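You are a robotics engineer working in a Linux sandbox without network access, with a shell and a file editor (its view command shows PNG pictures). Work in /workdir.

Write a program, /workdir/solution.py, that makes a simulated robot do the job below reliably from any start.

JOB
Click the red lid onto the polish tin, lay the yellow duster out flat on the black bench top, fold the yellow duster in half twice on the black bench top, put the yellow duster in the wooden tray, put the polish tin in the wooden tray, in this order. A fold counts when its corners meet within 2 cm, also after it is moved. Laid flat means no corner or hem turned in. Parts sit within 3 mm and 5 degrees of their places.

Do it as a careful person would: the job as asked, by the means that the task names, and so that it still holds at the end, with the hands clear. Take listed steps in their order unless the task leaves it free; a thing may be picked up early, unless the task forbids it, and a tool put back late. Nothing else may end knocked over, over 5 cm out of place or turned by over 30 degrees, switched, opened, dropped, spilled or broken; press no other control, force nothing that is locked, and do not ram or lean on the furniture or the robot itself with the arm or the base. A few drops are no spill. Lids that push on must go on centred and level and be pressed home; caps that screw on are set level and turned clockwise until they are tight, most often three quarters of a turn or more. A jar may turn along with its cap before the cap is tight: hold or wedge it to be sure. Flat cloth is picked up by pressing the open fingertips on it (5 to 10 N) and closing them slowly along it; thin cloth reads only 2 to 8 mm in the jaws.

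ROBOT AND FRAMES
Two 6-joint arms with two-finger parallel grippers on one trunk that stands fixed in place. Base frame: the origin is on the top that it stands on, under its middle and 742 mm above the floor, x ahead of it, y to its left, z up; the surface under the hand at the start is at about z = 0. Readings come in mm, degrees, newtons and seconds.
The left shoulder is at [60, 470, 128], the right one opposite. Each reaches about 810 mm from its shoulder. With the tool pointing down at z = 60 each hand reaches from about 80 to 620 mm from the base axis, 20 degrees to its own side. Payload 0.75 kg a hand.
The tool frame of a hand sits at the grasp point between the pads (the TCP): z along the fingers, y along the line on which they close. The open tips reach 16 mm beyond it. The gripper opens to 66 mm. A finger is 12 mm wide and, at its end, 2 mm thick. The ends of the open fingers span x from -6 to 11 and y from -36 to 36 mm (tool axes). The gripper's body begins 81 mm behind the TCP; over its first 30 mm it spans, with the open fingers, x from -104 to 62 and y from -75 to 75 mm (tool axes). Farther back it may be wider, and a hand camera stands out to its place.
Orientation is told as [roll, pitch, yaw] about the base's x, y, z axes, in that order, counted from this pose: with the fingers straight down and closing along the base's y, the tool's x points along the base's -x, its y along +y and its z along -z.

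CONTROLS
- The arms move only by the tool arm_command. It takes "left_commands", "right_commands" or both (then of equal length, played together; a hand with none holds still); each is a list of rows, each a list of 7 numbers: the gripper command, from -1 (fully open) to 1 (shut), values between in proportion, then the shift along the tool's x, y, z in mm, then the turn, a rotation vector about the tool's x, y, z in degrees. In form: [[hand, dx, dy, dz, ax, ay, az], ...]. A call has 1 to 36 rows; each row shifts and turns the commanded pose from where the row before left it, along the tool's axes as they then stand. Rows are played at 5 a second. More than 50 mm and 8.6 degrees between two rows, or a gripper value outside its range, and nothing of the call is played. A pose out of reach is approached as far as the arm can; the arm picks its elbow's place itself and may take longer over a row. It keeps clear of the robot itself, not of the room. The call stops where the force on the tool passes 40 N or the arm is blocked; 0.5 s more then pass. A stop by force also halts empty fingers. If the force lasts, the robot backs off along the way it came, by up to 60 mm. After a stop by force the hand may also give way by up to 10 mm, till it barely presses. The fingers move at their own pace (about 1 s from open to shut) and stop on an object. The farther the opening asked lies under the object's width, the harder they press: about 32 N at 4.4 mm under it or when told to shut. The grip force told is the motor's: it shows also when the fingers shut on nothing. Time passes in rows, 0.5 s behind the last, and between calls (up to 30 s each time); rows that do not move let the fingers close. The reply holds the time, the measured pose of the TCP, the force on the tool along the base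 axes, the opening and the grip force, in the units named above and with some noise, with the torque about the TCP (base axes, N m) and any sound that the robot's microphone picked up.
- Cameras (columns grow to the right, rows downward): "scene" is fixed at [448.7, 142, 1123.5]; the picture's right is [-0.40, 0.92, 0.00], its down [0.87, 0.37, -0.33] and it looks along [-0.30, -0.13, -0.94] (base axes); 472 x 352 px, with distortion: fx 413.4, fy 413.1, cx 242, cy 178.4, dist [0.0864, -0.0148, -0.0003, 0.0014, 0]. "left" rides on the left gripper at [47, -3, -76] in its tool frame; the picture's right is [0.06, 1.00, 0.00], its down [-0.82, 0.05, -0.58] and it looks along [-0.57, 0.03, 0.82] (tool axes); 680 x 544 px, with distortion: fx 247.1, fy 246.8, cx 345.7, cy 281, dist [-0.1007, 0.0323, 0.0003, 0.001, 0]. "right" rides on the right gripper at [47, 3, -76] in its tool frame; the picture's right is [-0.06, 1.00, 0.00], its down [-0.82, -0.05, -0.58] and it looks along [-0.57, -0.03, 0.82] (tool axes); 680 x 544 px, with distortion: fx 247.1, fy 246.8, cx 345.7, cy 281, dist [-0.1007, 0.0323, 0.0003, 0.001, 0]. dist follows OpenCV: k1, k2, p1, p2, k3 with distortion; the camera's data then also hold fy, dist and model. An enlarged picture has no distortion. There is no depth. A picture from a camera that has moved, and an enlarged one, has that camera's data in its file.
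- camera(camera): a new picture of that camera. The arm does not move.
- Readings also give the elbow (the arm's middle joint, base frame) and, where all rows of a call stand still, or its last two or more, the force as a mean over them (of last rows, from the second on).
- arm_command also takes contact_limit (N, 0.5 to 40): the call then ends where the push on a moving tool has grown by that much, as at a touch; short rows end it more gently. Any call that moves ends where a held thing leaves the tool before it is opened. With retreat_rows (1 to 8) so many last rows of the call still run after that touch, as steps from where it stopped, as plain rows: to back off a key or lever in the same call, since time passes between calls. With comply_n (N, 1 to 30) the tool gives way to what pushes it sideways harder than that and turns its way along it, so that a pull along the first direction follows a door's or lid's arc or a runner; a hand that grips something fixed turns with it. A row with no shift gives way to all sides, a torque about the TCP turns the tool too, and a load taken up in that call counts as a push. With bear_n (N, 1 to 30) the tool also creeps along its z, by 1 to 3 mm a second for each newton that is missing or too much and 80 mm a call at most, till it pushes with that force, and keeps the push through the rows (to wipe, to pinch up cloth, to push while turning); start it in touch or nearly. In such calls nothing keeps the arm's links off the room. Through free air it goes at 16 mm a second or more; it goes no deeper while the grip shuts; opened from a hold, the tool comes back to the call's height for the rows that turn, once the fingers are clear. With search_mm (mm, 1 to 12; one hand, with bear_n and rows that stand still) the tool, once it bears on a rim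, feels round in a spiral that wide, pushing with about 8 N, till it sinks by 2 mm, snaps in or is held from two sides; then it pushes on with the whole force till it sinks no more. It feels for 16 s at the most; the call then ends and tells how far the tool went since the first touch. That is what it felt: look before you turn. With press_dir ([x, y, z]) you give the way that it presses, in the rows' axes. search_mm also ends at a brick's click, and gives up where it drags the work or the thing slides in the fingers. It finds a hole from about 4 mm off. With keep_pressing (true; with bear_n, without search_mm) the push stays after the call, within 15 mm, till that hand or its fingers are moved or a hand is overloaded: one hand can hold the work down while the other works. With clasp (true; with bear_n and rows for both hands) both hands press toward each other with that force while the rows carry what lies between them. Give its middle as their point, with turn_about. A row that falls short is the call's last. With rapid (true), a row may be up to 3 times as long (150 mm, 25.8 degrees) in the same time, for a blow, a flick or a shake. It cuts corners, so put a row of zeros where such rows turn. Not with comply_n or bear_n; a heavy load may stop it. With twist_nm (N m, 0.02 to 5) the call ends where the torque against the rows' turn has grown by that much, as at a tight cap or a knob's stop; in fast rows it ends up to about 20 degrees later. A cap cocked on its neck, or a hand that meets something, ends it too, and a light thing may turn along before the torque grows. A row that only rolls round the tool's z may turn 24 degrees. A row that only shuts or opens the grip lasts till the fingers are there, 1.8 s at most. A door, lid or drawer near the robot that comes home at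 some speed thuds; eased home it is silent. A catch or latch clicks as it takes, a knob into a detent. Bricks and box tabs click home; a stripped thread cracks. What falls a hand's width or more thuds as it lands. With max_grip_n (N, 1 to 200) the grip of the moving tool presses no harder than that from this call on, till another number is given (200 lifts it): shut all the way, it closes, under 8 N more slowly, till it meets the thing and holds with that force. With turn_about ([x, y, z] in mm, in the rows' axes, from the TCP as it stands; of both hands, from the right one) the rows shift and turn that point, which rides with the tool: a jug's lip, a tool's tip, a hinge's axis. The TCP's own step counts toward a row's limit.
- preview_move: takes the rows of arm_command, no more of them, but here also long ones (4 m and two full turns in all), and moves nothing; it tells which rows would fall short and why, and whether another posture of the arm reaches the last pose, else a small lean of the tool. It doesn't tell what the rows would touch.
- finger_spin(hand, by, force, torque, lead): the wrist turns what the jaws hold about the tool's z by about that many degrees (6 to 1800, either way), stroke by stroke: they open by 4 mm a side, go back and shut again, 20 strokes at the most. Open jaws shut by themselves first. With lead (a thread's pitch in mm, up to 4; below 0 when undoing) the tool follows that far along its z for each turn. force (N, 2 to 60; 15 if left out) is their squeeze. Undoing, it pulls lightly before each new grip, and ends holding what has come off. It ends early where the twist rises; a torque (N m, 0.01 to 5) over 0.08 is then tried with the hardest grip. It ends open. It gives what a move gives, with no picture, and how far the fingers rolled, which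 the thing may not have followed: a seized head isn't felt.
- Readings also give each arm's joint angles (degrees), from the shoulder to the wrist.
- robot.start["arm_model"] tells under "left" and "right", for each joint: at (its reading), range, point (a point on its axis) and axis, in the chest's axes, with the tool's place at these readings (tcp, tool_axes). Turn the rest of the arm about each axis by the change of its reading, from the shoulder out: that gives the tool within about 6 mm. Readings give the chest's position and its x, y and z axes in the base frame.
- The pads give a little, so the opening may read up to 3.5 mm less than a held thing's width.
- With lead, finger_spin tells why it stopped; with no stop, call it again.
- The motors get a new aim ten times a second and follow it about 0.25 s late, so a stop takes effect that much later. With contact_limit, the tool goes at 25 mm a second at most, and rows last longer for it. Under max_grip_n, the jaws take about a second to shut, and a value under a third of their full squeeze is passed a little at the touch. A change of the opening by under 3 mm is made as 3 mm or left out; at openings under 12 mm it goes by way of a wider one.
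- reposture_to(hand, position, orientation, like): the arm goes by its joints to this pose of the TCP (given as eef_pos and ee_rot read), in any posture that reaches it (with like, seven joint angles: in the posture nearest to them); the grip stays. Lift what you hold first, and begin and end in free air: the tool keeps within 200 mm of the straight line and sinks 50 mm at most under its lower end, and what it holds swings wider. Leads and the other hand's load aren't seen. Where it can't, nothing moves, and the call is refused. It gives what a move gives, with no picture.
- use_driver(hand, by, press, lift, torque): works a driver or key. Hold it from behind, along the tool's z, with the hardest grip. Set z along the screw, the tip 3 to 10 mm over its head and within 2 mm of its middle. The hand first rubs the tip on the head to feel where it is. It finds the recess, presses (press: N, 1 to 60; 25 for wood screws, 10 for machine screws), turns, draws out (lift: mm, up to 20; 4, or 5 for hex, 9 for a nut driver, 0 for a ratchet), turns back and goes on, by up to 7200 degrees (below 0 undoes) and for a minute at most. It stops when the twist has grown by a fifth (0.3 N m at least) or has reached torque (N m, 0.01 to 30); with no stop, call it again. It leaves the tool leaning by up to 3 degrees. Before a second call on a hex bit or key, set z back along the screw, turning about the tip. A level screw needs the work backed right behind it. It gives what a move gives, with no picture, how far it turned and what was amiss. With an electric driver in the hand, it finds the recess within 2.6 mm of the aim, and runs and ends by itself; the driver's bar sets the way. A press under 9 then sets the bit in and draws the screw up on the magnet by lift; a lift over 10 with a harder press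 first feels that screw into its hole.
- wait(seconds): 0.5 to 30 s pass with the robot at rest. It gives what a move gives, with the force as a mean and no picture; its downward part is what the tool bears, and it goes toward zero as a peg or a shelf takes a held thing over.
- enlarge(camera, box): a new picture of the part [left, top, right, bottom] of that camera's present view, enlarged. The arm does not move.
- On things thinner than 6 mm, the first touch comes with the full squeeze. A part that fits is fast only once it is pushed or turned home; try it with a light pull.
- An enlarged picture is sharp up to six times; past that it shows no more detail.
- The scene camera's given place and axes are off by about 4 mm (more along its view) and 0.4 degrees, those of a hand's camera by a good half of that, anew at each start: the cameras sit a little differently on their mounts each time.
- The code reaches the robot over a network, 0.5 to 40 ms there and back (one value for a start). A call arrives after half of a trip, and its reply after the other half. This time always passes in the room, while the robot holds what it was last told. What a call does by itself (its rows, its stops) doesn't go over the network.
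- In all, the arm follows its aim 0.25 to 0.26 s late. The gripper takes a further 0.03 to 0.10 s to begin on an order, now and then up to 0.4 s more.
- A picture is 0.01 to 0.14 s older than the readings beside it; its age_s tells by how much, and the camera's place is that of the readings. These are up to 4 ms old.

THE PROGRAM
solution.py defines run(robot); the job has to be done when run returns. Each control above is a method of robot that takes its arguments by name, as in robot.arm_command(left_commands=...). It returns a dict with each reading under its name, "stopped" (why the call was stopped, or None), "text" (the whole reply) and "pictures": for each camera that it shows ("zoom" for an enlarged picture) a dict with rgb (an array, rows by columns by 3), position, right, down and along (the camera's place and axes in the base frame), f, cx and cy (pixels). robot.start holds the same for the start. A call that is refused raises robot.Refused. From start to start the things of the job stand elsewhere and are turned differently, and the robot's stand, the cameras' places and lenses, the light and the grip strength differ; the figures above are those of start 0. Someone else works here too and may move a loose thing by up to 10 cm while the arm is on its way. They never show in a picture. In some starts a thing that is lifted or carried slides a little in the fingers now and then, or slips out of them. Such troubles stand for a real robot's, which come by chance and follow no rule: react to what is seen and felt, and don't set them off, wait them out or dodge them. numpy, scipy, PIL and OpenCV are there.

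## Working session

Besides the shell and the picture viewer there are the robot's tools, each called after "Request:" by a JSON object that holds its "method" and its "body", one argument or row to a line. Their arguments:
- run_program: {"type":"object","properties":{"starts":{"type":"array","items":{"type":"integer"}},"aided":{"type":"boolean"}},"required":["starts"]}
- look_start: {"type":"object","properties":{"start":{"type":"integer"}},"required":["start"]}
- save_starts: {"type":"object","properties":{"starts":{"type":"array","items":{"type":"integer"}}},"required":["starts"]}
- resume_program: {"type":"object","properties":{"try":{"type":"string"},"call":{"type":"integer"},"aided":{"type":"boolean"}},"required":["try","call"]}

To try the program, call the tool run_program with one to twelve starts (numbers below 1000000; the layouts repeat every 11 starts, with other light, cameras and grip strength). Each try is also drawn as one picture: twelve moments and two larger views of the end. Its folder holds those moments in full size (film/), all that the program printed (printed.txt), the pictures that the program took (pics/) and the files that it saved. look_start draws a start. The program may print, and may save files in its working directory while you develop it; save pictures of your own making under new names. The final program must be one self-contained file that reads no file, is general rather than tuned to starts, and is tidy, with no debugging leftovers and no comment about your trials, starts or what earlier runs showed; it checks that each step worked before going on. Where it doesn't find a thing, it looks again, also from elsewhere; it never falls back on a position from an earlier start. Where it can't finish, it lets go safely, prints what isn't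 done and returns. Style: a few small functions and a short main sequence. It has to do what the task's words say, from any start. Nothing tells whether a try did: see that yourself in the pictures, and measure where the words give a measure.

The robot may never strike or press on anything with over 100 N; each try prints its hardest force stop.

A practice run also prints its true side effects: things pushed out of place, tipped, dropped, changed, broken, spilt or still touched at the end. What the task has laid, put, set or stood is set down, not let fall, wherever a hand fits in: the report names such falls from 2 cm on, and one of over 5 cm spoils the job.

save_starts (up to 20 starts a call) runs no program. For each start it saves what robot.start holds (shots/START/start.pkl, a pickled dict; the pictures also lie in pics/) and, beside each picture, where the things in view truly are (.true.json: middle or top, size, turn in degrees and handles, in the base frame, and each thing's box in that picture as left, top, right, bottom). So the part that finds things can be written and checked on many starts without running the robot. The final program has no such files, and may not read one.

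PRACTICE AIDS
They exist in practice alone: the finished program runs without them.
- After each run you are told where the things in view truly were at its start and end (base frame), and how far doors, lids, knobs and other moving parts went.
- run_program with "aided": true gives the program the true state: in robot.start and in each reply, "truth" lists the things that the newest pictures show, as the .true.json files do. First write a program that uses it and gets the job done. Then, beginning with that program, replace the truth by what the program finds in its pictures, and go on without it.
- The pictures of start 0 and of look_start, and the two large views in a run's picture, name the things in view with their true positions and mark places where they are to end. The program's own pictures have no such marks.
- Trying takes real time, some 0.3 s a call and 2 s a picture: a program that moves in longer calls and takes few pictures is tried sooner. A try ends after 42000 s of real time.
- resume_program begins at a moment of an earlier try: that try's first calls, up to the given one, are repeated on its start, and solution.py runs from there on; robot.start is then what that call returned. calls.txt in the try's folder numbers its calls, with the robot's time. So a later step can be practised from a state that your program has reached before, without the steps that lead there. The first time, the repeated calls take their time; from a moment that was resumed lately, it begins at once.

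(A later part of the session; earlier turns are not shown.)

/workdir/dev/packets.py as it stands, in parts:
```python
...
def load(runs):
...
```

```bash
cd /workdir; for d in runs/04[349]_start* runs/053_start*; do n=$(grep -c "put_lid_on t=" $d/log.txt); s=$(grep -c "left the tool" $d/log.txt); echo -n "$d:$n/$s "; done; echo; for d in runs/04[349]_start* runs/053_start*; do n=$(grep -c "put_lid_on t=" $d/log.txt); if [ $n -gt 1 ]; then echo == $d; head -14 $d/log.txt | cut -c1-250; cat $d/printed.txt | head -3; fi; done
```

```text
runs/043_start100:1/0 runs/043_start101:1/0 runs/043_start102:1/0 runs/043_start103:1/0 runs/043_start104:1/0 runs/043_start105:1/0 runs/043_start106:1/1 runs/043_start107:4/0 runs/043_start108:1/0 runs/043_start109:1/0 runs/043_start110:1/0 runs/043_start117:1/0 runs/044_start100:1/1 runs/044_start101:1/0 runs/044_start102:6/1 runs/044_start103:1/1 runs/044_start104:1/0 runs/044_start105:1/0 runs/044_start106:1/1 runs/044_start107:1/0 runs/044_start108:1/0 runs/044_start109:1/0 runs/044_start110:1/0 runs/044_start117:1/1 runs/049_start200:1/0 runs/049_start201:1/0 runs/049_start202:2/1 runs/049_start203:1/0 runs/049_start204:1/0 runs/049_start205:1/1 runs/049_start206:1/0 runs/049_start207:1/0 runs/049_start208:1/0 runs/049_start209:1/0 runs/049_start210:1/0 runs/049_start212:1/0 runs/053_start100:1/1 runs/053_start103:1/0 runs/053_start105:1/0 runs/053_start107:1/1 runs/053_start108:1/1 runs/053_start110:1/0 runs/053_start117:1/0 runs/053_start200:1/0 runs/053_start203:1/1 runs/053_start208:1/0 runs/053_start210:1/2 runs/053_start212:1/0 
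== runs/043_start107
> put_lid_on t=36 right [1.6 0.  0. ]
< put_lid_on False
> put_lid_on t=93 right [0.6 1.5 0. ]
< put_lid_on False
> put_lid_on t=130 right [-1.1  1.2  0. ]
< put_lid_on False
> put_lid_on t=168 right [-1.5 -0.6  0. ]
< put_lid_on True
> press_lid t=201 right
< press_lid True
   tin t=213 [ 345.2 -314.4   38.5] [347.0, -316.0, 33.0]
> move_tin t=213 right [ 345.2 -314.4   38.5] [ 280. -540.    0.] 12
   tin t=231 [ 274.  -538.5   38.5] [277.0, -539.0, 33.0]
   duster LIE 1 t=231 cover=0.187 sides=[192.1  73.9 173.1  86.9] frame=[211.1 145. ] [[-93, -109, 1], [-103, 23, 2], [-108, -115, 35], [-178, -186, 1]] open 0.2 top 68.0 pairs 132 all 222 xy 222
Stopped, as time is up: the duster is not folded and in the tray; the tin is not in the tray
== runs/044_start102
> put_lid_on t=2 right [1.6 0.  0. ]
   STOP t=20 stopped in row 11 (right hand): the held thing left the tool; the commanded pose is now the measured one {'right': (array([ 327.5, -183.6,   60. ]), [1.0, 2.1, 0.8])}
< put_lid_on False
> put_lid_on t=20 right [0.6 1.5 0. ]
< put_lid_on False
> put_lid_on t=75 right [-1.1  1.2  0. ]
< put_lid_on False
> put_lid_on t=132 right [-1.5 -0.6  0. ]
< put_lid_on False
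> put_lid_on t=188 right [-0.1 -1.6  0. ]
< put_lid_on False
> put_lid_on t=234 right [ 1.5 -0.7  0. ]
< put_lid_on False
Stopped, as the lid has not clicked: the lid is not on the tin; the duster is not folded and in the tray
== runs/049_start202
> put_lid_on t=37 right [1.6 0.  0. ]
   STOP t=73 stopped in row 14 (right hand): the held thing left the tool; the commanded pose is now the measured one {'right': (array([ 351.1, -159.4,   59.3]), [0.3, 1.2, 0.2])}
< put_lid_on False
> put_lid_on t=73 right [0.6 1.5 0. ]
Stopped, as the red lid is nowhere to be seen: the lid is not on the tin; the duster is not folded and in the tray; the tin is not in the tray
```

```bash
cd /workdir; python3 - <<'E'
import json,glob
for n in range(11,22):
    try: T=json.load(open(f'shots/{n}/pics/000_scene.true.json'))['things']
    except Exception as e: print(n,e); continue
    print(n%11,[(t['name'],[round(v) for v in t.get('centre',t.get('top',[0]))][:2]) for t in T if 'bench' not in t['name']])
E
cat runs/044_start102/calls.txt | head -40; sed -n 1,80p runs/049_start202/calls.txt | tail -50
```

```text
0 [('polish tin', [277, -281]), ('polish tin lid', [351, -390]), ('yellow duster', [-152, -170]), ('wooden tray', [218, 224]), ('wooden tray', [218, 224])]
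1 [('polish tin', [333, -314]), ('polish tin lid', [254, -461]), ('yellow duster', [-141, -60]), ('wooden tray', [145, 232]), ('wooden tray', [145, 232])]
2 [('polish tin', [290, -128]), ('polish tin lid', [280, -231]), ('yellow duster', [-142, -60]), ('wooden tray', [203, 213]), ('wooden tray', [203, 213])]
3 [('polish tin', [287, -219]), ('polish tin lid', [325, -465]), ('yellow duster', [-170, -111]), ('wooden tray', [78, 219]), ('wooden tray', [78, 219])]
4 [('polish tin', [315, -193]), ('polish tin lid', [216, -525]), ('yellow duster', [-140, -101]), ('wooden tray', [213, 179]), ('wooden tray', [213, 179])]
5 [('polish tin', [343, -540]), ('polish tin lid', [269, -383]), ('yellow duster', [-135, -170]), ('wooden tray', [188, 237]), ('wooden tray', [188, 237])]
6 [('polish tin', [251, -212]), ('polish tin lid', [300, -333]), ('yellow duster', [-196, -110]), ('wooden tray', [73, 220])]
7 [('polish tin', [100, 133]), ('polish tin lid', [64, 254]), ('yellow duster', [487, 30]), ('wooden tray', [235, -248]), ('wooden tray', [235, -248])]
8 [('polish tin', [338, -382]), ('polish tin lid', [314, -189]), ('yellow duster', [-141, -80]), ('wooden tray', [132, 213]), ('wooden tray', [132, 213])]
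20 [Errno 2] No such file or directory: 'shots/20/pics/000_scene.true.json'
21 [Errno 2] No such file or directory: 'shots/21/pics/000_scene.true.json'
1 2.0 s arm_command
2 2.0 s camera
3 2.9 s camera
4 4.7 s arm_command
5 6.0 s arm_command
6 6.0 s camera
7 6.8 s arm_command
8 8.5 s arm_command
9 8.5 s camera
10 9.7 s arm_command
11 11.4 s arm_command
12 11.4 s camera
13 12.6 s arm_command
14 13.7 s arm_command
15 15.1 s arm_command
16 16.6 s arm_command
17 19.9 s arm_command
18 20.9 s arm_command
19 22.8 s arm_command
20 22.8 s camera
21 24.6 s arm_command
22 25.9 s arm_command
23 25.9 s camera
24 26.7 s arm_command
25 28.4 s arm_command
26 28.4 s camera
27 30.6 s arm_command
28 32.1 s arm_command
29 32.1 s camera
30 33.3 s arm_command
31 34.4 s arm_command
32 35.1 s arm_command
33 35.8 s arm_command
34 37.4 s arm_command
35 37.4 s camera
36 38.5 s arm_command
37 39.3 s arm_command
38 40.4 s arm_command
39 41.8 s arm_command
40 43.4 s arm_command
31 30.2 s arm_command
32 30.3 s camera
33 32.0 s arm_command
34 32.1 s camera
35 33.8 s arm_command
36 33.9 s camera
37 36.6 s arm_command
38 53.1 s camera
39 55.1 s arm_command
40 56.4 s arm_command
41 56.5 s camera
42 57.3 s arm_command
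43 59.2 s arm_command
44 59.3 s camera
45 60.4 s arm_command
46 62.0 s arm_command
47 62.0 s camera
48 63.2 s arm_command
49 63.9 s arm_command
50 65.1 s arm_command
51 65.8 s arm_command
52 66.5 s arm_command
53 68.0 s arm_command
54 69.3 s arm_command
55 73.2 s arm_command
56 74.2 s arm_command
57 76.3 s arm_command
58 76.4 s camera
59 78.3 s arm_command
60 79.7 s arm_command
61 79.7 s camera
62 80.6 s arm_command
63 82.6 s arm_command
64 82.6 s camera
65 82.7 s camera
66 82.7 s camera
67 85.3 s arm_command
68 85.4 s camera
69 85.5 s camera
70 85.6 s camera
71 89.0 s arm_command
72 89.0 s camera
73 89.1 s camera
74 89.2 s camera
75 92.0 s arm_command
76 92.0 s camera
77 92.1 s camera
78 92.2 s camera
79 96.4 s arm_command
80 96.4 s camera
```

View /workdir/start0/pics/000_scene.png

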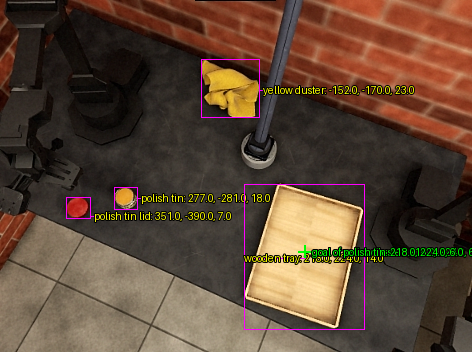

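```bash
cd /workdir; cp -r src old/src_053; cat dev/ed.py; cat build.sh; cat dev/cached.py | cut -c1-200 | head -20
```

```text
def sub(f,a,b):
    s=open(f).read(); assert s.count(a)==1,(f,a,s.count(a)); open(f,'w').write(s.replace(a,b))
def cut(f,a,b,new):
    s=open(f).read(); i=s.index(a); j=s.index(b,i) if b else len(s); open(f,'w').write(s[:i]+new+s[j:])
#!/bin/bash
cd /workdir; cat src/[a-y]_*.py dev/devlib.py "$@" > solution.py; python3 -m py_compile solution.py
@hooked('calibrate')
def _(old, rig):
    f = [x for x in sorted(glob.glob(f'/workdir/runs/*_start{start_no()}/cal.pkl')) if int(x.split('/')[3][:3]) >= 7]
    if f: rig.calibration = Calibration(pickle.load(open(f[-1], 'rb'))[1])
    else: old(rig); pickle.dump((None, rig.calibration.values), open('cal.pkl', 'wb'))
```

```bash
cd /workdir && wc -l src/*.py && cat src/a_geometry.py src/b_calib.py src/c_rig.py
```

```text
  241 src/a_geometry.py
  124 src/b_calib.py
  141 src/c_rig.py
   63 src/d_setup.py
  103 src/e_find.py
  156 src/f_tin.py
  135 src/g_shape.py
  181 src/h_handle.py
  209 src/i_flatten.py
   58 src/j_fold.py
  119 src/k_tray.py
   38 src/l_main.py
 1568 total
"""Close the polish tin, lay the duster out, fold it twice and put both in the tray.

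Lengths are in mm, angles in degrees and places in the base frame, with the bench top at z = 0.
A pose is a pair (point, rotation matrix) of a hand's tool.
"""
from collections import namedtuple
from itertools import count, permutations

import cv2
import numpy as np
from scipy.ndimage import gaussian_filter1d, maximum_filter1d
from scipy.optimize import least_squares
from scipy.spatial.transform import Rotation

HANDS = ("left", "right")
SHOULDER = {"left": np.array([60.0, 470, 128]), "right": np.array([60.0, -470, 128])}
UPPER_ARM, FOREARM, TOOL = np.array([60.0, 0, 300]), np.array([0.0, 0, 300]), 200.0
JOINT_LOW, JOINT_HIGH = (-165, -95, 36, -165, -95, -160), (165, 66, 168, 165, 118, 160)
X, Y, Z = np.eye(3)
FINGERS_DOWN = np.diag([-1.0, 1, -1])
FLANGE = np.array([[0.0, 0, 1], [0, 1, 0], [-1, 0, 0]])
TIP = 16.0  # the fingertips reach this far beyond the tool point
WIDEST = 66.0
BODY = np.array([(x, y, z) for x in (-104, -62, -20, 20, 62) for y in (-75, -38, 0, 38, 75) for z in (-81, -130)], float)


class Trouble(Exception):
    """A step cannot be finished."""


# ---------------------------------------------------------------- geometry

def vec(*values):
    return np.array(values, float)


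def norm(v):
    return np.linalg.norm(v, axis=-1)


def unit(v):
    return v / norm(v)[..., None]


def at(point, z):
    """The point's place on the bench, at height z."""
    return vec(point[0], point[1], z)


def turn(rotation_vector):
    return cv2.Rodrigues(np.radians(np.asarray(rotation_vector, float)))[0]


def turn_between(a, b):
    """Rotation vector from orientation a to b, in the axes of a."""
    return Rotation.from_matrix(a.T @ b).as_rotvec(degrees=True)


def bearing(v):
    return np.degrees(np.arctan2(v[1], v[0]))


def heading(angle):
    return turn(angle * Z) @ X


def wrap(angle):
    return (angle + 180) % 360 - 180


def aim(yaw, tilt=0.0, toward=None):
    """Fingers down with the camera looking along `yaw`, then leaned to point `toward` a bearing."""
    toward = yaw if toward is None else toward
    return turn(-tilt * heading(toward + 90)) @ turn(yaw * Z) @ FINGERS_DOWN


def outward(hand, point):
    return bearing(at(point, 0) - SHOULDER[hand])


def other(hand):
    return "left" if hand == "right" else "right"


def forward(hand, q):
    """Tool pose for the six joint angles."""
    waist = turn(q[0] * Z)
    fore = waist @ turn((q[1] + q[2]) * Y)
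    wrist = SHOULDER[hand] + waist @ turn(q[1] * Y) @ UPPER_ARM + fore @ FOREARM
    rot = fore @ turn(-90 * Y) @ turn(q[3] * X) @ turn(q[4] * Y) @ turn(q[5] * X) @ FLANGE
    return wrist + TOOL * rot[:, 2], rot


def inverse(hand, point, rot, roll=0.0):
    """Joint angles for a tool pose, in the wrist posture whose forearm roll is nearest to `roll`."""
    wrist = point - TOOL * rot[:, 2] - SHOULDER[hand]
    reach, upper, lower = norm(wrist[:2]), norm(UPPER_ARM), norm(FOREARM)
    spread = (upper ** 2 + wrist @ wrist - lower ** 2) / (2 * upper * norm(wrist))
    lean = np.arctan2(reach, wrist[2]) - np.arccos(np.clip(spread, -1, 1))
    fore = np.degrees(np.arctan2(reach - upper * np.sin(lean), wrist[2] - upper * np.cos(lean)))
    shoulder = np.degrees(lean - np.arctan2(UPPER_ARM[0], UPPER_ARM[2]))
    w = (turn(bearing(wrist) * Z) @ turn((fore - 90) * Y)).T @ rot @ FLANGE.T
    a, c = np.degrees(np.arctan2(w[1, 0], -w[2, 0])), np.degrees(np.arctan2(w[0, 1], w[0, 2]))
    b = np.degrees(np.arccos(np.clip(w[0, 0], -1, 1)))
    if abs(wrap(a - roll)) > 90:
        a, b, c = wrap(a + 180), -b, wrap(c + 180)
    return vec(bearing(wrist), shoulder, fore - shoulder, a, b, c)


def reachable(hand, point, rot):
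    q = inverse(hand, point, rot)
    return bool(np.all(q > JOINT_LOW) and np.all(q < JOINT_HIGH))


def fingertips(pose):
    return pose[0] + TIP * pose[1][:, 2]


def tipped(tip, rot):
    return tip - TIP * rot[:, 2], rot


def touching(spot, rot):
    """The pose in which the lowest part of the fingertips is at a spot."""
    lean = at(rot[:, 2], 0)
    return tipped(spot + 18 * lean + 12 * norm(lean) * Z, rot)


def backed(pose, way):
    return pose[0] - way * pose[1][:, 2], pose[1]


def raised(pose, way):
    return pose[0] + way * Z, pose[1]


def has_room(point, rot, fence=None):
    """Whether the gripper's body is clear of the leaning trunk, and in front of a plane (point, normal) if one is given."""
    body = point + BODY @ rot.T
    clear = norm(body[:, :2] + np.outer(0.24 * (body[:, 2] - 50), X[:2])).min() > 42
    return clear and (fence is None or ((body - fence[0]) @ fence[1]).min() > 5)


def reaching(hand, spot, yaw, towards=(), leans=range(0, 80, 4), fence=None, tilt=np.zeros(3)):
    """The pose that touches a spot, leaned toward one of the bearings no more than the arm needs; None if there is none."""
    for lean in leans:
        for toward in (towards or [outward(hand, spot)])[:None if lean else 1]:
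            pose = touching(spot, turn(tilt) @ aim(yaw, lean, toward))
            if has_room(*pose, fence) and reachable(hand, *pose):
                return pose
    return None


# ---------------------------------------------------------------- pictures

def lens(picture):
    matrix = np.array([[picture["f"], 0, picture["cx"]], [0, picture.get("fy", picture["f"]), picture["cy"]], [0, 0, 1]])
    return matrix, np.asarray(picture.get("dist", np.zeros(5)), float)


def camera_axes(picture):
    return np.column_stack([picture["right"], picture["down"], picture["along"]])


def placed(picture, position, axes):
    return {**picture, "position": position, "right": axes[:, 0], "down": axes[:, 1], "along": axes[:, 2]}


def project(picture, points):
    """Pixels of points; those beside or behind the camera fall far outside the picture."""
    local = (np.reshape(points, (-1, 3)) - picture["position"]) @ camera_axes(picture)
    matrix, (k1, k2, p1, p2, k3) = lens(picture)
    ahead = local[:, 2] > 0.4 * norm(local)
    x, y = (local[:, :2] / np.where(ahead, local[:, 2], 1)[:, None]).T
    r2 = x * x + y * y
    k = 1 + r2 * (k1 + r2 * (k2 + r2 * k3))
    bent = np.column_stack([x * k + 2 * p1 * x * y + p2 * (r2 + 2 * x * x), y * k + p1 * (r2 + 2 * y * y) + 2 * p2 * x * y])
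    return np.where(ahead[:, None], bent * matrix.diagonal()[:2] + matrix[:2, 2], -1e4)


def rays(picture, pixels):
    pixels = np.reshape(pixels, (-1, 1, 2)).astype(float)
    flat = cv2.undistortPointsIter(pixels, *lens(picture), None, None, (3, 40, 1e-6))[:, 0]
    return unit(np.column_stack([flat, np.ones(len(flat))]) @ camera_axes(picture).T)


def on_level(picture, pixels, z=0.0):
    """Where the pixels' rays meet the level plane at height z."""
    ways = rays(picture, pixels)
    return picture["position"] + ways * ((z - picture["position"][2]) / np.minimum(ways[:, 2:], -1e-3))


class Map:
    """A square grid on the bench, into which pictures are drawn as seen from straight above."""

    def __init__(self, middle, half, step):
        self.origin, self.step = np.asarray(middle[:2]) - half, step
        self.size = int(2 * half / step)
        self.places = self.place(np.stack(np.meshgrid(range(self.size), range(self.size)), -1))

    def place(self, cells, z=0.0):
        flat = self.origin + np.asarray(cells, float) * self.step
        return np.concatenate([flat, np.full_like(flat[..., :1], z)], -1)

    def cell(self, points):
        return (np.asarray(points)[..., :2] - self.origin) / self.step

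    def draw(self, picture, *layers, z=0.0):
        pixels = project(picture, self.places + z * Z).reshape(self.size, self.size, 2).astype(np.float32)
        return [cv2.remap(layer, pixels, None, cv2.INTER_LINEAR) for layer in layers]


def blur(image, sigma):
    return cv2.GaussianBlur(np.asarray(image, np.float32), (0, 0), sigma)


def disc(radius):
    return cv2.getStructuringElement(cv2.MORPH_ELLIPSE, (2 * int(radius) + 1,) * 2)


def patches(mask, least=1):
    """The connected parts of a mask with at least so many pixels, the largest first."""
    total, labels, stats, _ = cv2.connectedComponentsWithStats(mask.astype(np.uint8))
    return [labels == i for i in sorted(range(1, total), key=lambda i: -stats[i, 4]) if stats[i, 4] >= least]


def outline(mask):
    contours = cv2.findContours(mask.astype(np.uint8), cv2.RETR_EXTERNAL, cv2.CHAIN_APPROX_NONE)[0]
    return max(contours, key=len)[:, 0].astype(float)


def past_fingers(picture):
    """Mask of the pixels that the open fingers leave free; all of them for the scene camera."""
    height, width = picture["rgb"].shape[:2]
    if picture["camera"] == "scene":
        return np.ones((height, width), np.uint8)
    rim = [(-1.8, -1.6), (1.8, -1.6), (1.8, -0.12), (1.1, -0.1), (0.3, -0.31), (0.24, -0.08), (0.55, 0.82), (0.68, 1.3),
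           (-0.68, 1.3), (-0.57, 0.82), (-0.24, -0.08), (-0.29, -0.31), (-1.15, -0.14), (-1.8, -0.15)]
    matrix = lens(picture)[0]
    return cv2.fillPoly(np.zeros((height, width), np.uint8), [np.int32(rim * matrix.diagonal()[:2] + matrix[:2, 2])], 1)


# ---------------------------------------------------------------- calibration

class Calibration:
    """What lies between the readings and the truth: joint zeros, sag, arm bases and camera mounts."""

    ARM = vec(1.5, 1, 1.5, 4, 3, 2, 0.5, 0.5, 0.5, 10, 10, 10, 0.5, 0.5, 1.5, 1.5, 1.5, 0.2, 0.2, 0.2)
    SCENE = vec(4, 4, 6, 0.4, 0.4, 0.4)
    COUNT = 2 * len(ARM) + len(SCENE)

    def __init__(self, values=None):
        self.values = np.zeros(self.COUNT) if values is None else values
        left, right, scene = np.split(self.values * np.r_[self.ARM, self.ARM, self.SCENE], [len(self.ARM), 2 * len(self.ARM)])
        self.arm = {hand: np.split(errors, [6, 9, 12, 14]) for hand, errors in zip(HANDS, (left, right))}
        self.mount = {"scene": scene, **{hand: self.arm[hand][4] for hand in HANDS}}

    def joint_error(self, hand, q):
        zeros, sag = self.arm[hand][:2]
        upper, fore, tool = np.sin(np.radians([q[1] + 11, q[1] + q[2], q[1] + q[2] + q[4]]))
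        return zeros + vec(0, sag[0] * (upper + fore), sag[1] * fore, 0, sag[2] * tool, 0)

    def true_pose(self, hand, q):
        """Where the tool is when its joints read q."""
        point, rot = forward(hand, q + self.joint_error(hand, q))
        shift, lean = self.arm[hand][2], turn([*self.arm[hand][3], 0])
        return SHOULDER[hand] + shift + lean @ (point - SHOULDER[hand]), lean @ rot

    def joints_for(self, hand, point, rot, roll=0.0):
        """What the joints must read for the tool to be at this pose."""
        shift, lean = self.arm[hand][2], turn([*self.arm[hand][3], 0])
        q = inverse(hand, SHOULDER[hand] + lean.T @ (point - shift - SHOULDER[hand]), lean.T @ rot, roll)
        return q - self.joint_error(hand, q)

    def correct(self, picture):
        """The picture with its camera's true place and axes."""
        camera, (position, axes) = picture["camera"], picture["mount"]
        position, axes = position + self.mount[camera][:3], turn(self.mount[camera][3:]) @ axes
        if camera == "scene":
            return placed(picture, position, axes)
        point, rot = self.true_pose(camera, picture["joints"])
        return placed(picture, point + rot @ position, rot @ axes)


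def bench_grain(picture, grid):
    """The bench top's faint scratches and smudges on the grid, and the mask of where they show."""
    rgb = blur(picture["rgb"], 0.7)
    top = rgb.max(2)
    plain = (top - rgb.min(2) < 0.4 * top + 4) & (top > 12) & (top < 170)
    shade, seen = grid.draw(picture, np.log(rgb.mean(2) + 5), plain * np.float32(past_fingers(picture)))
    sharp = norm(grid.places - picture["position"]) ** 2 < 3.5 * picture["position"][2] * picture["f"]
    smooth = cv2.morphologyEx(shade, cv2.MORPH_GRADIENT, disc(2)) < 0.3
    parts = patches(cv2.erode(np.uint8((seen > 0.99) & sharp & smooth), disc(2)), 1500)
    mask = np.float32(sum(parts, np.zeros(shade.shape)))

    def mean(image, sigma):
        return blur(image * mask, sigma) / (blur(mask, sigma) + 1e-6)

    grain = (mean(shade, 0.9) - mean(shade, 5)) * mask
    return np.clip(grain / np.sqrt(mean(grain ** 2, 10) + 0.004 ** 2), -3, 3), mask


def match_grain(first, second, search, half=16):
    """Rows (x1, y1, x2, y2) of grid cells that show the same spot in two views."""
    (grain, mask), (target, target_mask) = first, second
    size = (2 * half + 1,) * 2
    shared = (cv2.blur(mask, size) > 0.85) & (cv2.blur(target_mask, size) > 0.5)
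    energy = np.pad(cv2.boxFilter(target ** 2, -1, size, normalize=False), search + half) + 100
    grain, target, pairs = np.pad(grain, search + half), np.pad(target, search + half), []
    for y, x in np.argwhere(shared[::16, ::16]) * 16 + search + half:
        patch = grain[y - half:y + half + 1, x - half:x + half + 1]
        window = target[y - half - search:y + half + search + 1, x - half - search:x + half + search + 1]
        score = cv2.matchTemplate(window, patch, cv2.TM_CCORR)
        score /= np.sqrt((patch ** 2).sum() * energy[y - search:y + search + 1, x - search:x + search + 1] + 1e-6)
        v, u = np.unravel_index(score.argmax(), score.shape)
        if score[v, u] > 0.4 and 0 < min(u, v) and max(u, v) < 2 * search:
            fine = [(a - c) / (2 * (a - 2 * b + c)) for a, b, c in (score[v, u - 1:u + 2], score[v - 1:v + 2, u])]
            pairs.append(vec(x, y, x + u - search + fine[0], y + v - search + fine[1]) - search - half)
    if len(pairs) >= 6:
        pairs = np.array(pairs)
        warp, good = cv2.estimateAffine2D(pairs[:, :2].copy(), pairs[:, 2:].copy(), ransacReprojThreshold=2.5)
        if warp is not None and good.sum() >= 6 and np.abs(warp[:, :2] - np.eye(2)).max() < 0.3:
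            return pairs[good[:, 0] > 0]
    return np.zeros((0, 4))


def shared_spots(pictures, grid, search):
    """For each spot of the bench that two pictures share: both their numbers and rays (camera axes)."""
    grains = [bench_grain(picture, grid) for picture in pictures]
    numbers, ways = [np.zeros((0, 2), int)], [np.zeros((0, 2, 3))]
    for i, j in zip(*np.triu_indices(len(pictures), 1)):
        pairs = match_grain(grains[i], grains[j], search)
        pairs = pairs[::1 + len(pairs) // 40]
        numbers.append(np.tile((i, j), (len(pairs), 1)))
        ways.append(np.stack([(grid.place(cells) - pictures[k]["position"]) @ camera_axes(pictures[k])
                              for k, cells in ((i, pairs[:, :2]), (j, pairs[:, 2:]))], 1))
    return np.concatenate(numbers), np.concatenate(ways)


def fit_calibration(pictures, middle):
    """The calibration under which all pictures agree on the bench, and how many spots each camera shares."""
    calibration, grid = Calibration(), Map(middle, 330, 1.5)
    heights = vec(*(picture["position"][2] for picture in pictures))
    postures = [(picture["camera"], picture["joints"]) for picture in pictures if picture["camera"] in HANDS]
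    read = np.array([forward(*posture)[0] for posture in postures])

    def gaps(trial):
        views = [trial.correct(picture) for picture in pictures]
        origin = np.array([view["position"] for view in views])[numbers]
        way = np.einsum("nkij,nkj->nki", np.array([camera_axes(view) for view in views])[numbers], ways)
        spot = origin[..., :2] - way[..., :2] * origin[..., 2:] / way[..., 2:]
        return (spot[:, 0] - spot[:, 1]) * (heights[numbers] / origin[..., 2]).mean(1, keepdims=True)

    def misfit(values, scale):
        trial = Calibration(values)
        gap = gaps(trial)
        drift = np.array([trial.true_pose(*posture)[0] for posture in postures]) - read
        return np.r_[(0.5 * gap / np.sqrt(1 + norm(gap)[:, None] / scale)).ravel(), drift.ravel() / 10, values]

    for search in (44, 24, 8):
        numbers, ways = shared_spots([calibration.correct(picture) for picture in pictures], grid, search)
        calibration = Calibration(least_squares(misfit, calibration.values, args=(search / 16,), max_nfev=12).x)
    agreeing = [pictures[k]["camera"] for k in numbers[norm(gaps(calibration)) < 2].ravel()]
    return calibration, {camera: agreeing.count(camera) for camera in (*HANDS, "scene")}


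# ---------------------------------------------------------------- the robot

def row(a, b, opening):
    """The row of an arm command that leads from pose a to pose b."""
    return [round(float(v), 4) for v in (1 - 2 * opening / WIDEST, *a[1].T @ (b[0] - a[0]), *turn_between(a[1], b[1]))]


class Rig:
    """The two arms and three cameras, moved and read in true coordinates."""

    PLAY = vec(0.33, 0.46, 0.42, 0.15, 0.12, 0.25)  # how far friction keeps each joint behind its command

    def __init__(self, robot):
        self.robot, self.reading, self.calibration = robot, dict(robot.start), Calibration()
        self.command, self.heard = {hand: self.joints(hand) for hand in HANDS}, ""
        self.opening = {hand: WIDEST if self.width(hand) > 60 else 0.0 for hand in HANDS}
        self.scene = self.tagged("scene", robot.start["pictures"].get("scene") or robot.camera(camera="scene")["pictures"]["scene"])

    def read_pose(self, hand):
        rot = Rotation.from_euler("xyz", self.reading[hand + "_ee_rot"], degrees=True).as_matrix() @ FINGERS_DOWN
        return vec(*self.reading[hand + "_eef_pos"]), rot

    def joints(self, hand):
        roll = self.reading[hand + "_joint angles"][4] * (-1 if hand == "left" else 1)
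        return inverse(hand, *self.read_pose(hand), roll)

    def pose(self, hand):
        return self.calibration.true_pose(hand, self.joints(hand))

    def width(self, hand):
        return self.reading[hand + "_gripper_width"]

    def tagged(self, camera, picture):
        point, rot = (np.zeros(3), np.eye(3)) if camera == "scene" else self.read_pose(camera)
        mount = rot.T @ (picture["position"] - point), rot.T @ camera_axes(picture)
        joints = None if camera == "scene" else self.joints(camera)
        return self.calibration.correct({**picture, "camera": camera, "mount": mount, "joints": joints})

    def look(self, camera):
        reply = self.robot.camera(camera=camera)
        self.reading.update(reply)
        picture = self.tagged(camera, reply["pictures"][camera])
        if camera == "scene":
            self.scene = picture
        return picture

    def look_at(self, middle, half):
        """The scene camera's enlarged picture of a square of the bench."""
        scene = self.calibration.correct(self.scene)
        pixels = project(scene, [middle + half * heading(angle) for angle in range(0, 360, 45)])
        size = vec(*scene["rgb"].shape[1::-1])
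        low = np.clip(pixels.min(0), 0, size - 24)
        box = [int(v) for v in (*low, *np.clip(pixels.max(0), low + 24, size))]
        return self.tagged("scene", self.robot.enlarge(camera="scene", box=box)["pictures"]["zoom"])

    def play(self, tracks, rest=0, **options):
        """Send each hand along its track of (joint angles, opening), one entry a row. True if nothing stopped it."""
        rows, ends = {}, {}
        for hand, track in tracks.items():
            before, rows[hand] = self.joints(hand), []
            lag, pose = self.command[hand] - before, forward(hand, self.command[hand])
            for q, opening in track:
                lag, before = np.clip(lag + 5 * wrap(q - before), -self.PLAY, self.PLAY), q
                last, pose = pose, forward(hand, q + lag)
                rows[hand].append(row(last, pose, opening))
            rows[hand] += [row(pose, pose, track[-1][1])] * rest
            ends[hand], self.opening[hand] = before + lag, track[-1][1]
        finished = self.send(rows, **options)
        for hand in tracks:
            lag = np.clip(wrap(ends[hand] - self.joints(hand)), -self.PLAY, self.PLAY)
            self.command[hand] = self.joints(hand) + lag * finished
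        return finished

    def send(self, rows, **options):
        steps = np.concatenate(list(rows.values()))
        if norm(steps[:, 1:4]).max() > 49.5 or norm(steps[:, 4:]).max() > 8.5:
            options["rapid"] = True
        for first in range(0, len(next(iter(rows.values()))), 36):
            self.reading.update(self.robot.arm_command(**{hand + "_commands": r[first:first + 36] for hand, r in rows.items()}, **options))
            self.heard += " ".join(line for line in self.reading["text"].splitlines() if line.startswith("heard"))
            if self.reading["stopped"]:
                return False
        return True

    def move(self, paths, pace=45.0, ease=False, rest=0, **options):
        """Move hands together in straight lines through their poses, at `pace` mm a row. A third entry sets the opening."""
        now = {hand: (*self.pose(hand), self.opening[hand]) for hand in paths}
        tracks = {hand: [(self.joints(hand), None)] for hand in paths}
        for goals in zip(*paths.values()):
            goals = {hand: (*goal, now[hand][2])[:3] for hand, goal in zip(paths, goals)}
            twist = {hand: turn_between(now[hand][1], goals[hand][1]) for hand in paths}
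            length = max(max(norm(goals[hand][0] - now[hand][0]) / pace, norm(twist[hand]) / max(pace / 4, 6)) for hand in paths)
            shares = np.linspace(0, 1, int(np.ceil(length * (1.3 if ease else 1) + 1e-6)) + 1)[1:]
            for share in shares - np.sin(2 * np.pi * shares) / 10 if ease else shares:
                for hand, (point, rot, _) in now.items():
                    pose = point + share * (goals[hand][0] - point), rot @ turn(share * twist[hand])
                    tracks[hand].append((self.calibration.joints_for(hand, *pose, tracks[hand][-1][0][3]), goals[hand][2]))
            now = goals
        return self.play({hand: track[1:] for hand, track in tracks.items()}, rest, **options)

    def swing(self, goals, pace=70.0, rest=0):
        """Move hands together to their poses by turning each joint evenly, for long ways through free air."""
        starts = {hand: self.joints(hand) for hand in goals}
        ends = {hand: self.calibration.joints_for(hand, *goal[:2]) for hand, goal in goals.items()}
        length = 1.0
        for hand in goals:
            poses = [forward(hand, q) for q in np.linspace(starts[hand], ends[hand], 9)]
            for (a, rot_a), (b, rot_b) in zip(poses, poses[1:]):
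                length = max(length, 8 * norm(b - a) / pace, 32 * norm(turn_between(rot_a, rot_b)) / pace)
        shares = np.linspace(0, 1, int(np.ceil(length)) + 2)[1:]
        shares -= np.sin(2 * np.pi * shares) / 16
        return self.play({hand: [(starts[hand] + share * (ends[hand] - starts[hand]), (*goal, self.opening[hand])[2]) for share in shares]
                          for hand, goal in goals.items()}, rest)

    def settle(self, goals, within=2.0, tries=3):
        """Correct the hands' poses till they are within so many mm of their goals. True if they are."""
        for left in range(tries, -1, -1):
            off = {hand: [goal] for hand, goal in goals.items() if norm(self.pose(hand)[0] - goal[0]) > within}
            if not off or not left:
                return not off
            self.move(off)

    def nudge(self, paths, **options):
        """Move hands by the steps between their poses, one a row: for hands that press on something and lag their command."""
        rows = {}
        for hand, path in paths.items():
            read = [forward(hand, self.calibration.joints_for(hand, *pose[:2], self.joints(hand)[3])) for pose in path]
            openings = [(*pose, self.opening[hand])[2] for pose in path[1:]]
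            rows[hand], self.opening[hand] = [row(*step) for step in zip(read, read[1:], openings)], openings[-1]
        self.send(rows, **options)
        self.command.update({hand: self.joints(hand) for hand in paths})

    def grip(self, hands, opening, rows=1, **options):
        """Set the fingers' opening and stand still for so many rows."""
        self.opening.update({hand: opening for hand in hands})
        self.send({hand: [[1 - 2 * opening / WIDEST] + [0] * 6] * rows for hand in hands}, **options)

    def lift(self, hands, way=24):
        """Take hands that have been pressing straight up."""
        self.nudge({hand: [raised(self.pose(hand), z) for z in np.linspace(0, way, 4)] for hand in hands})
```

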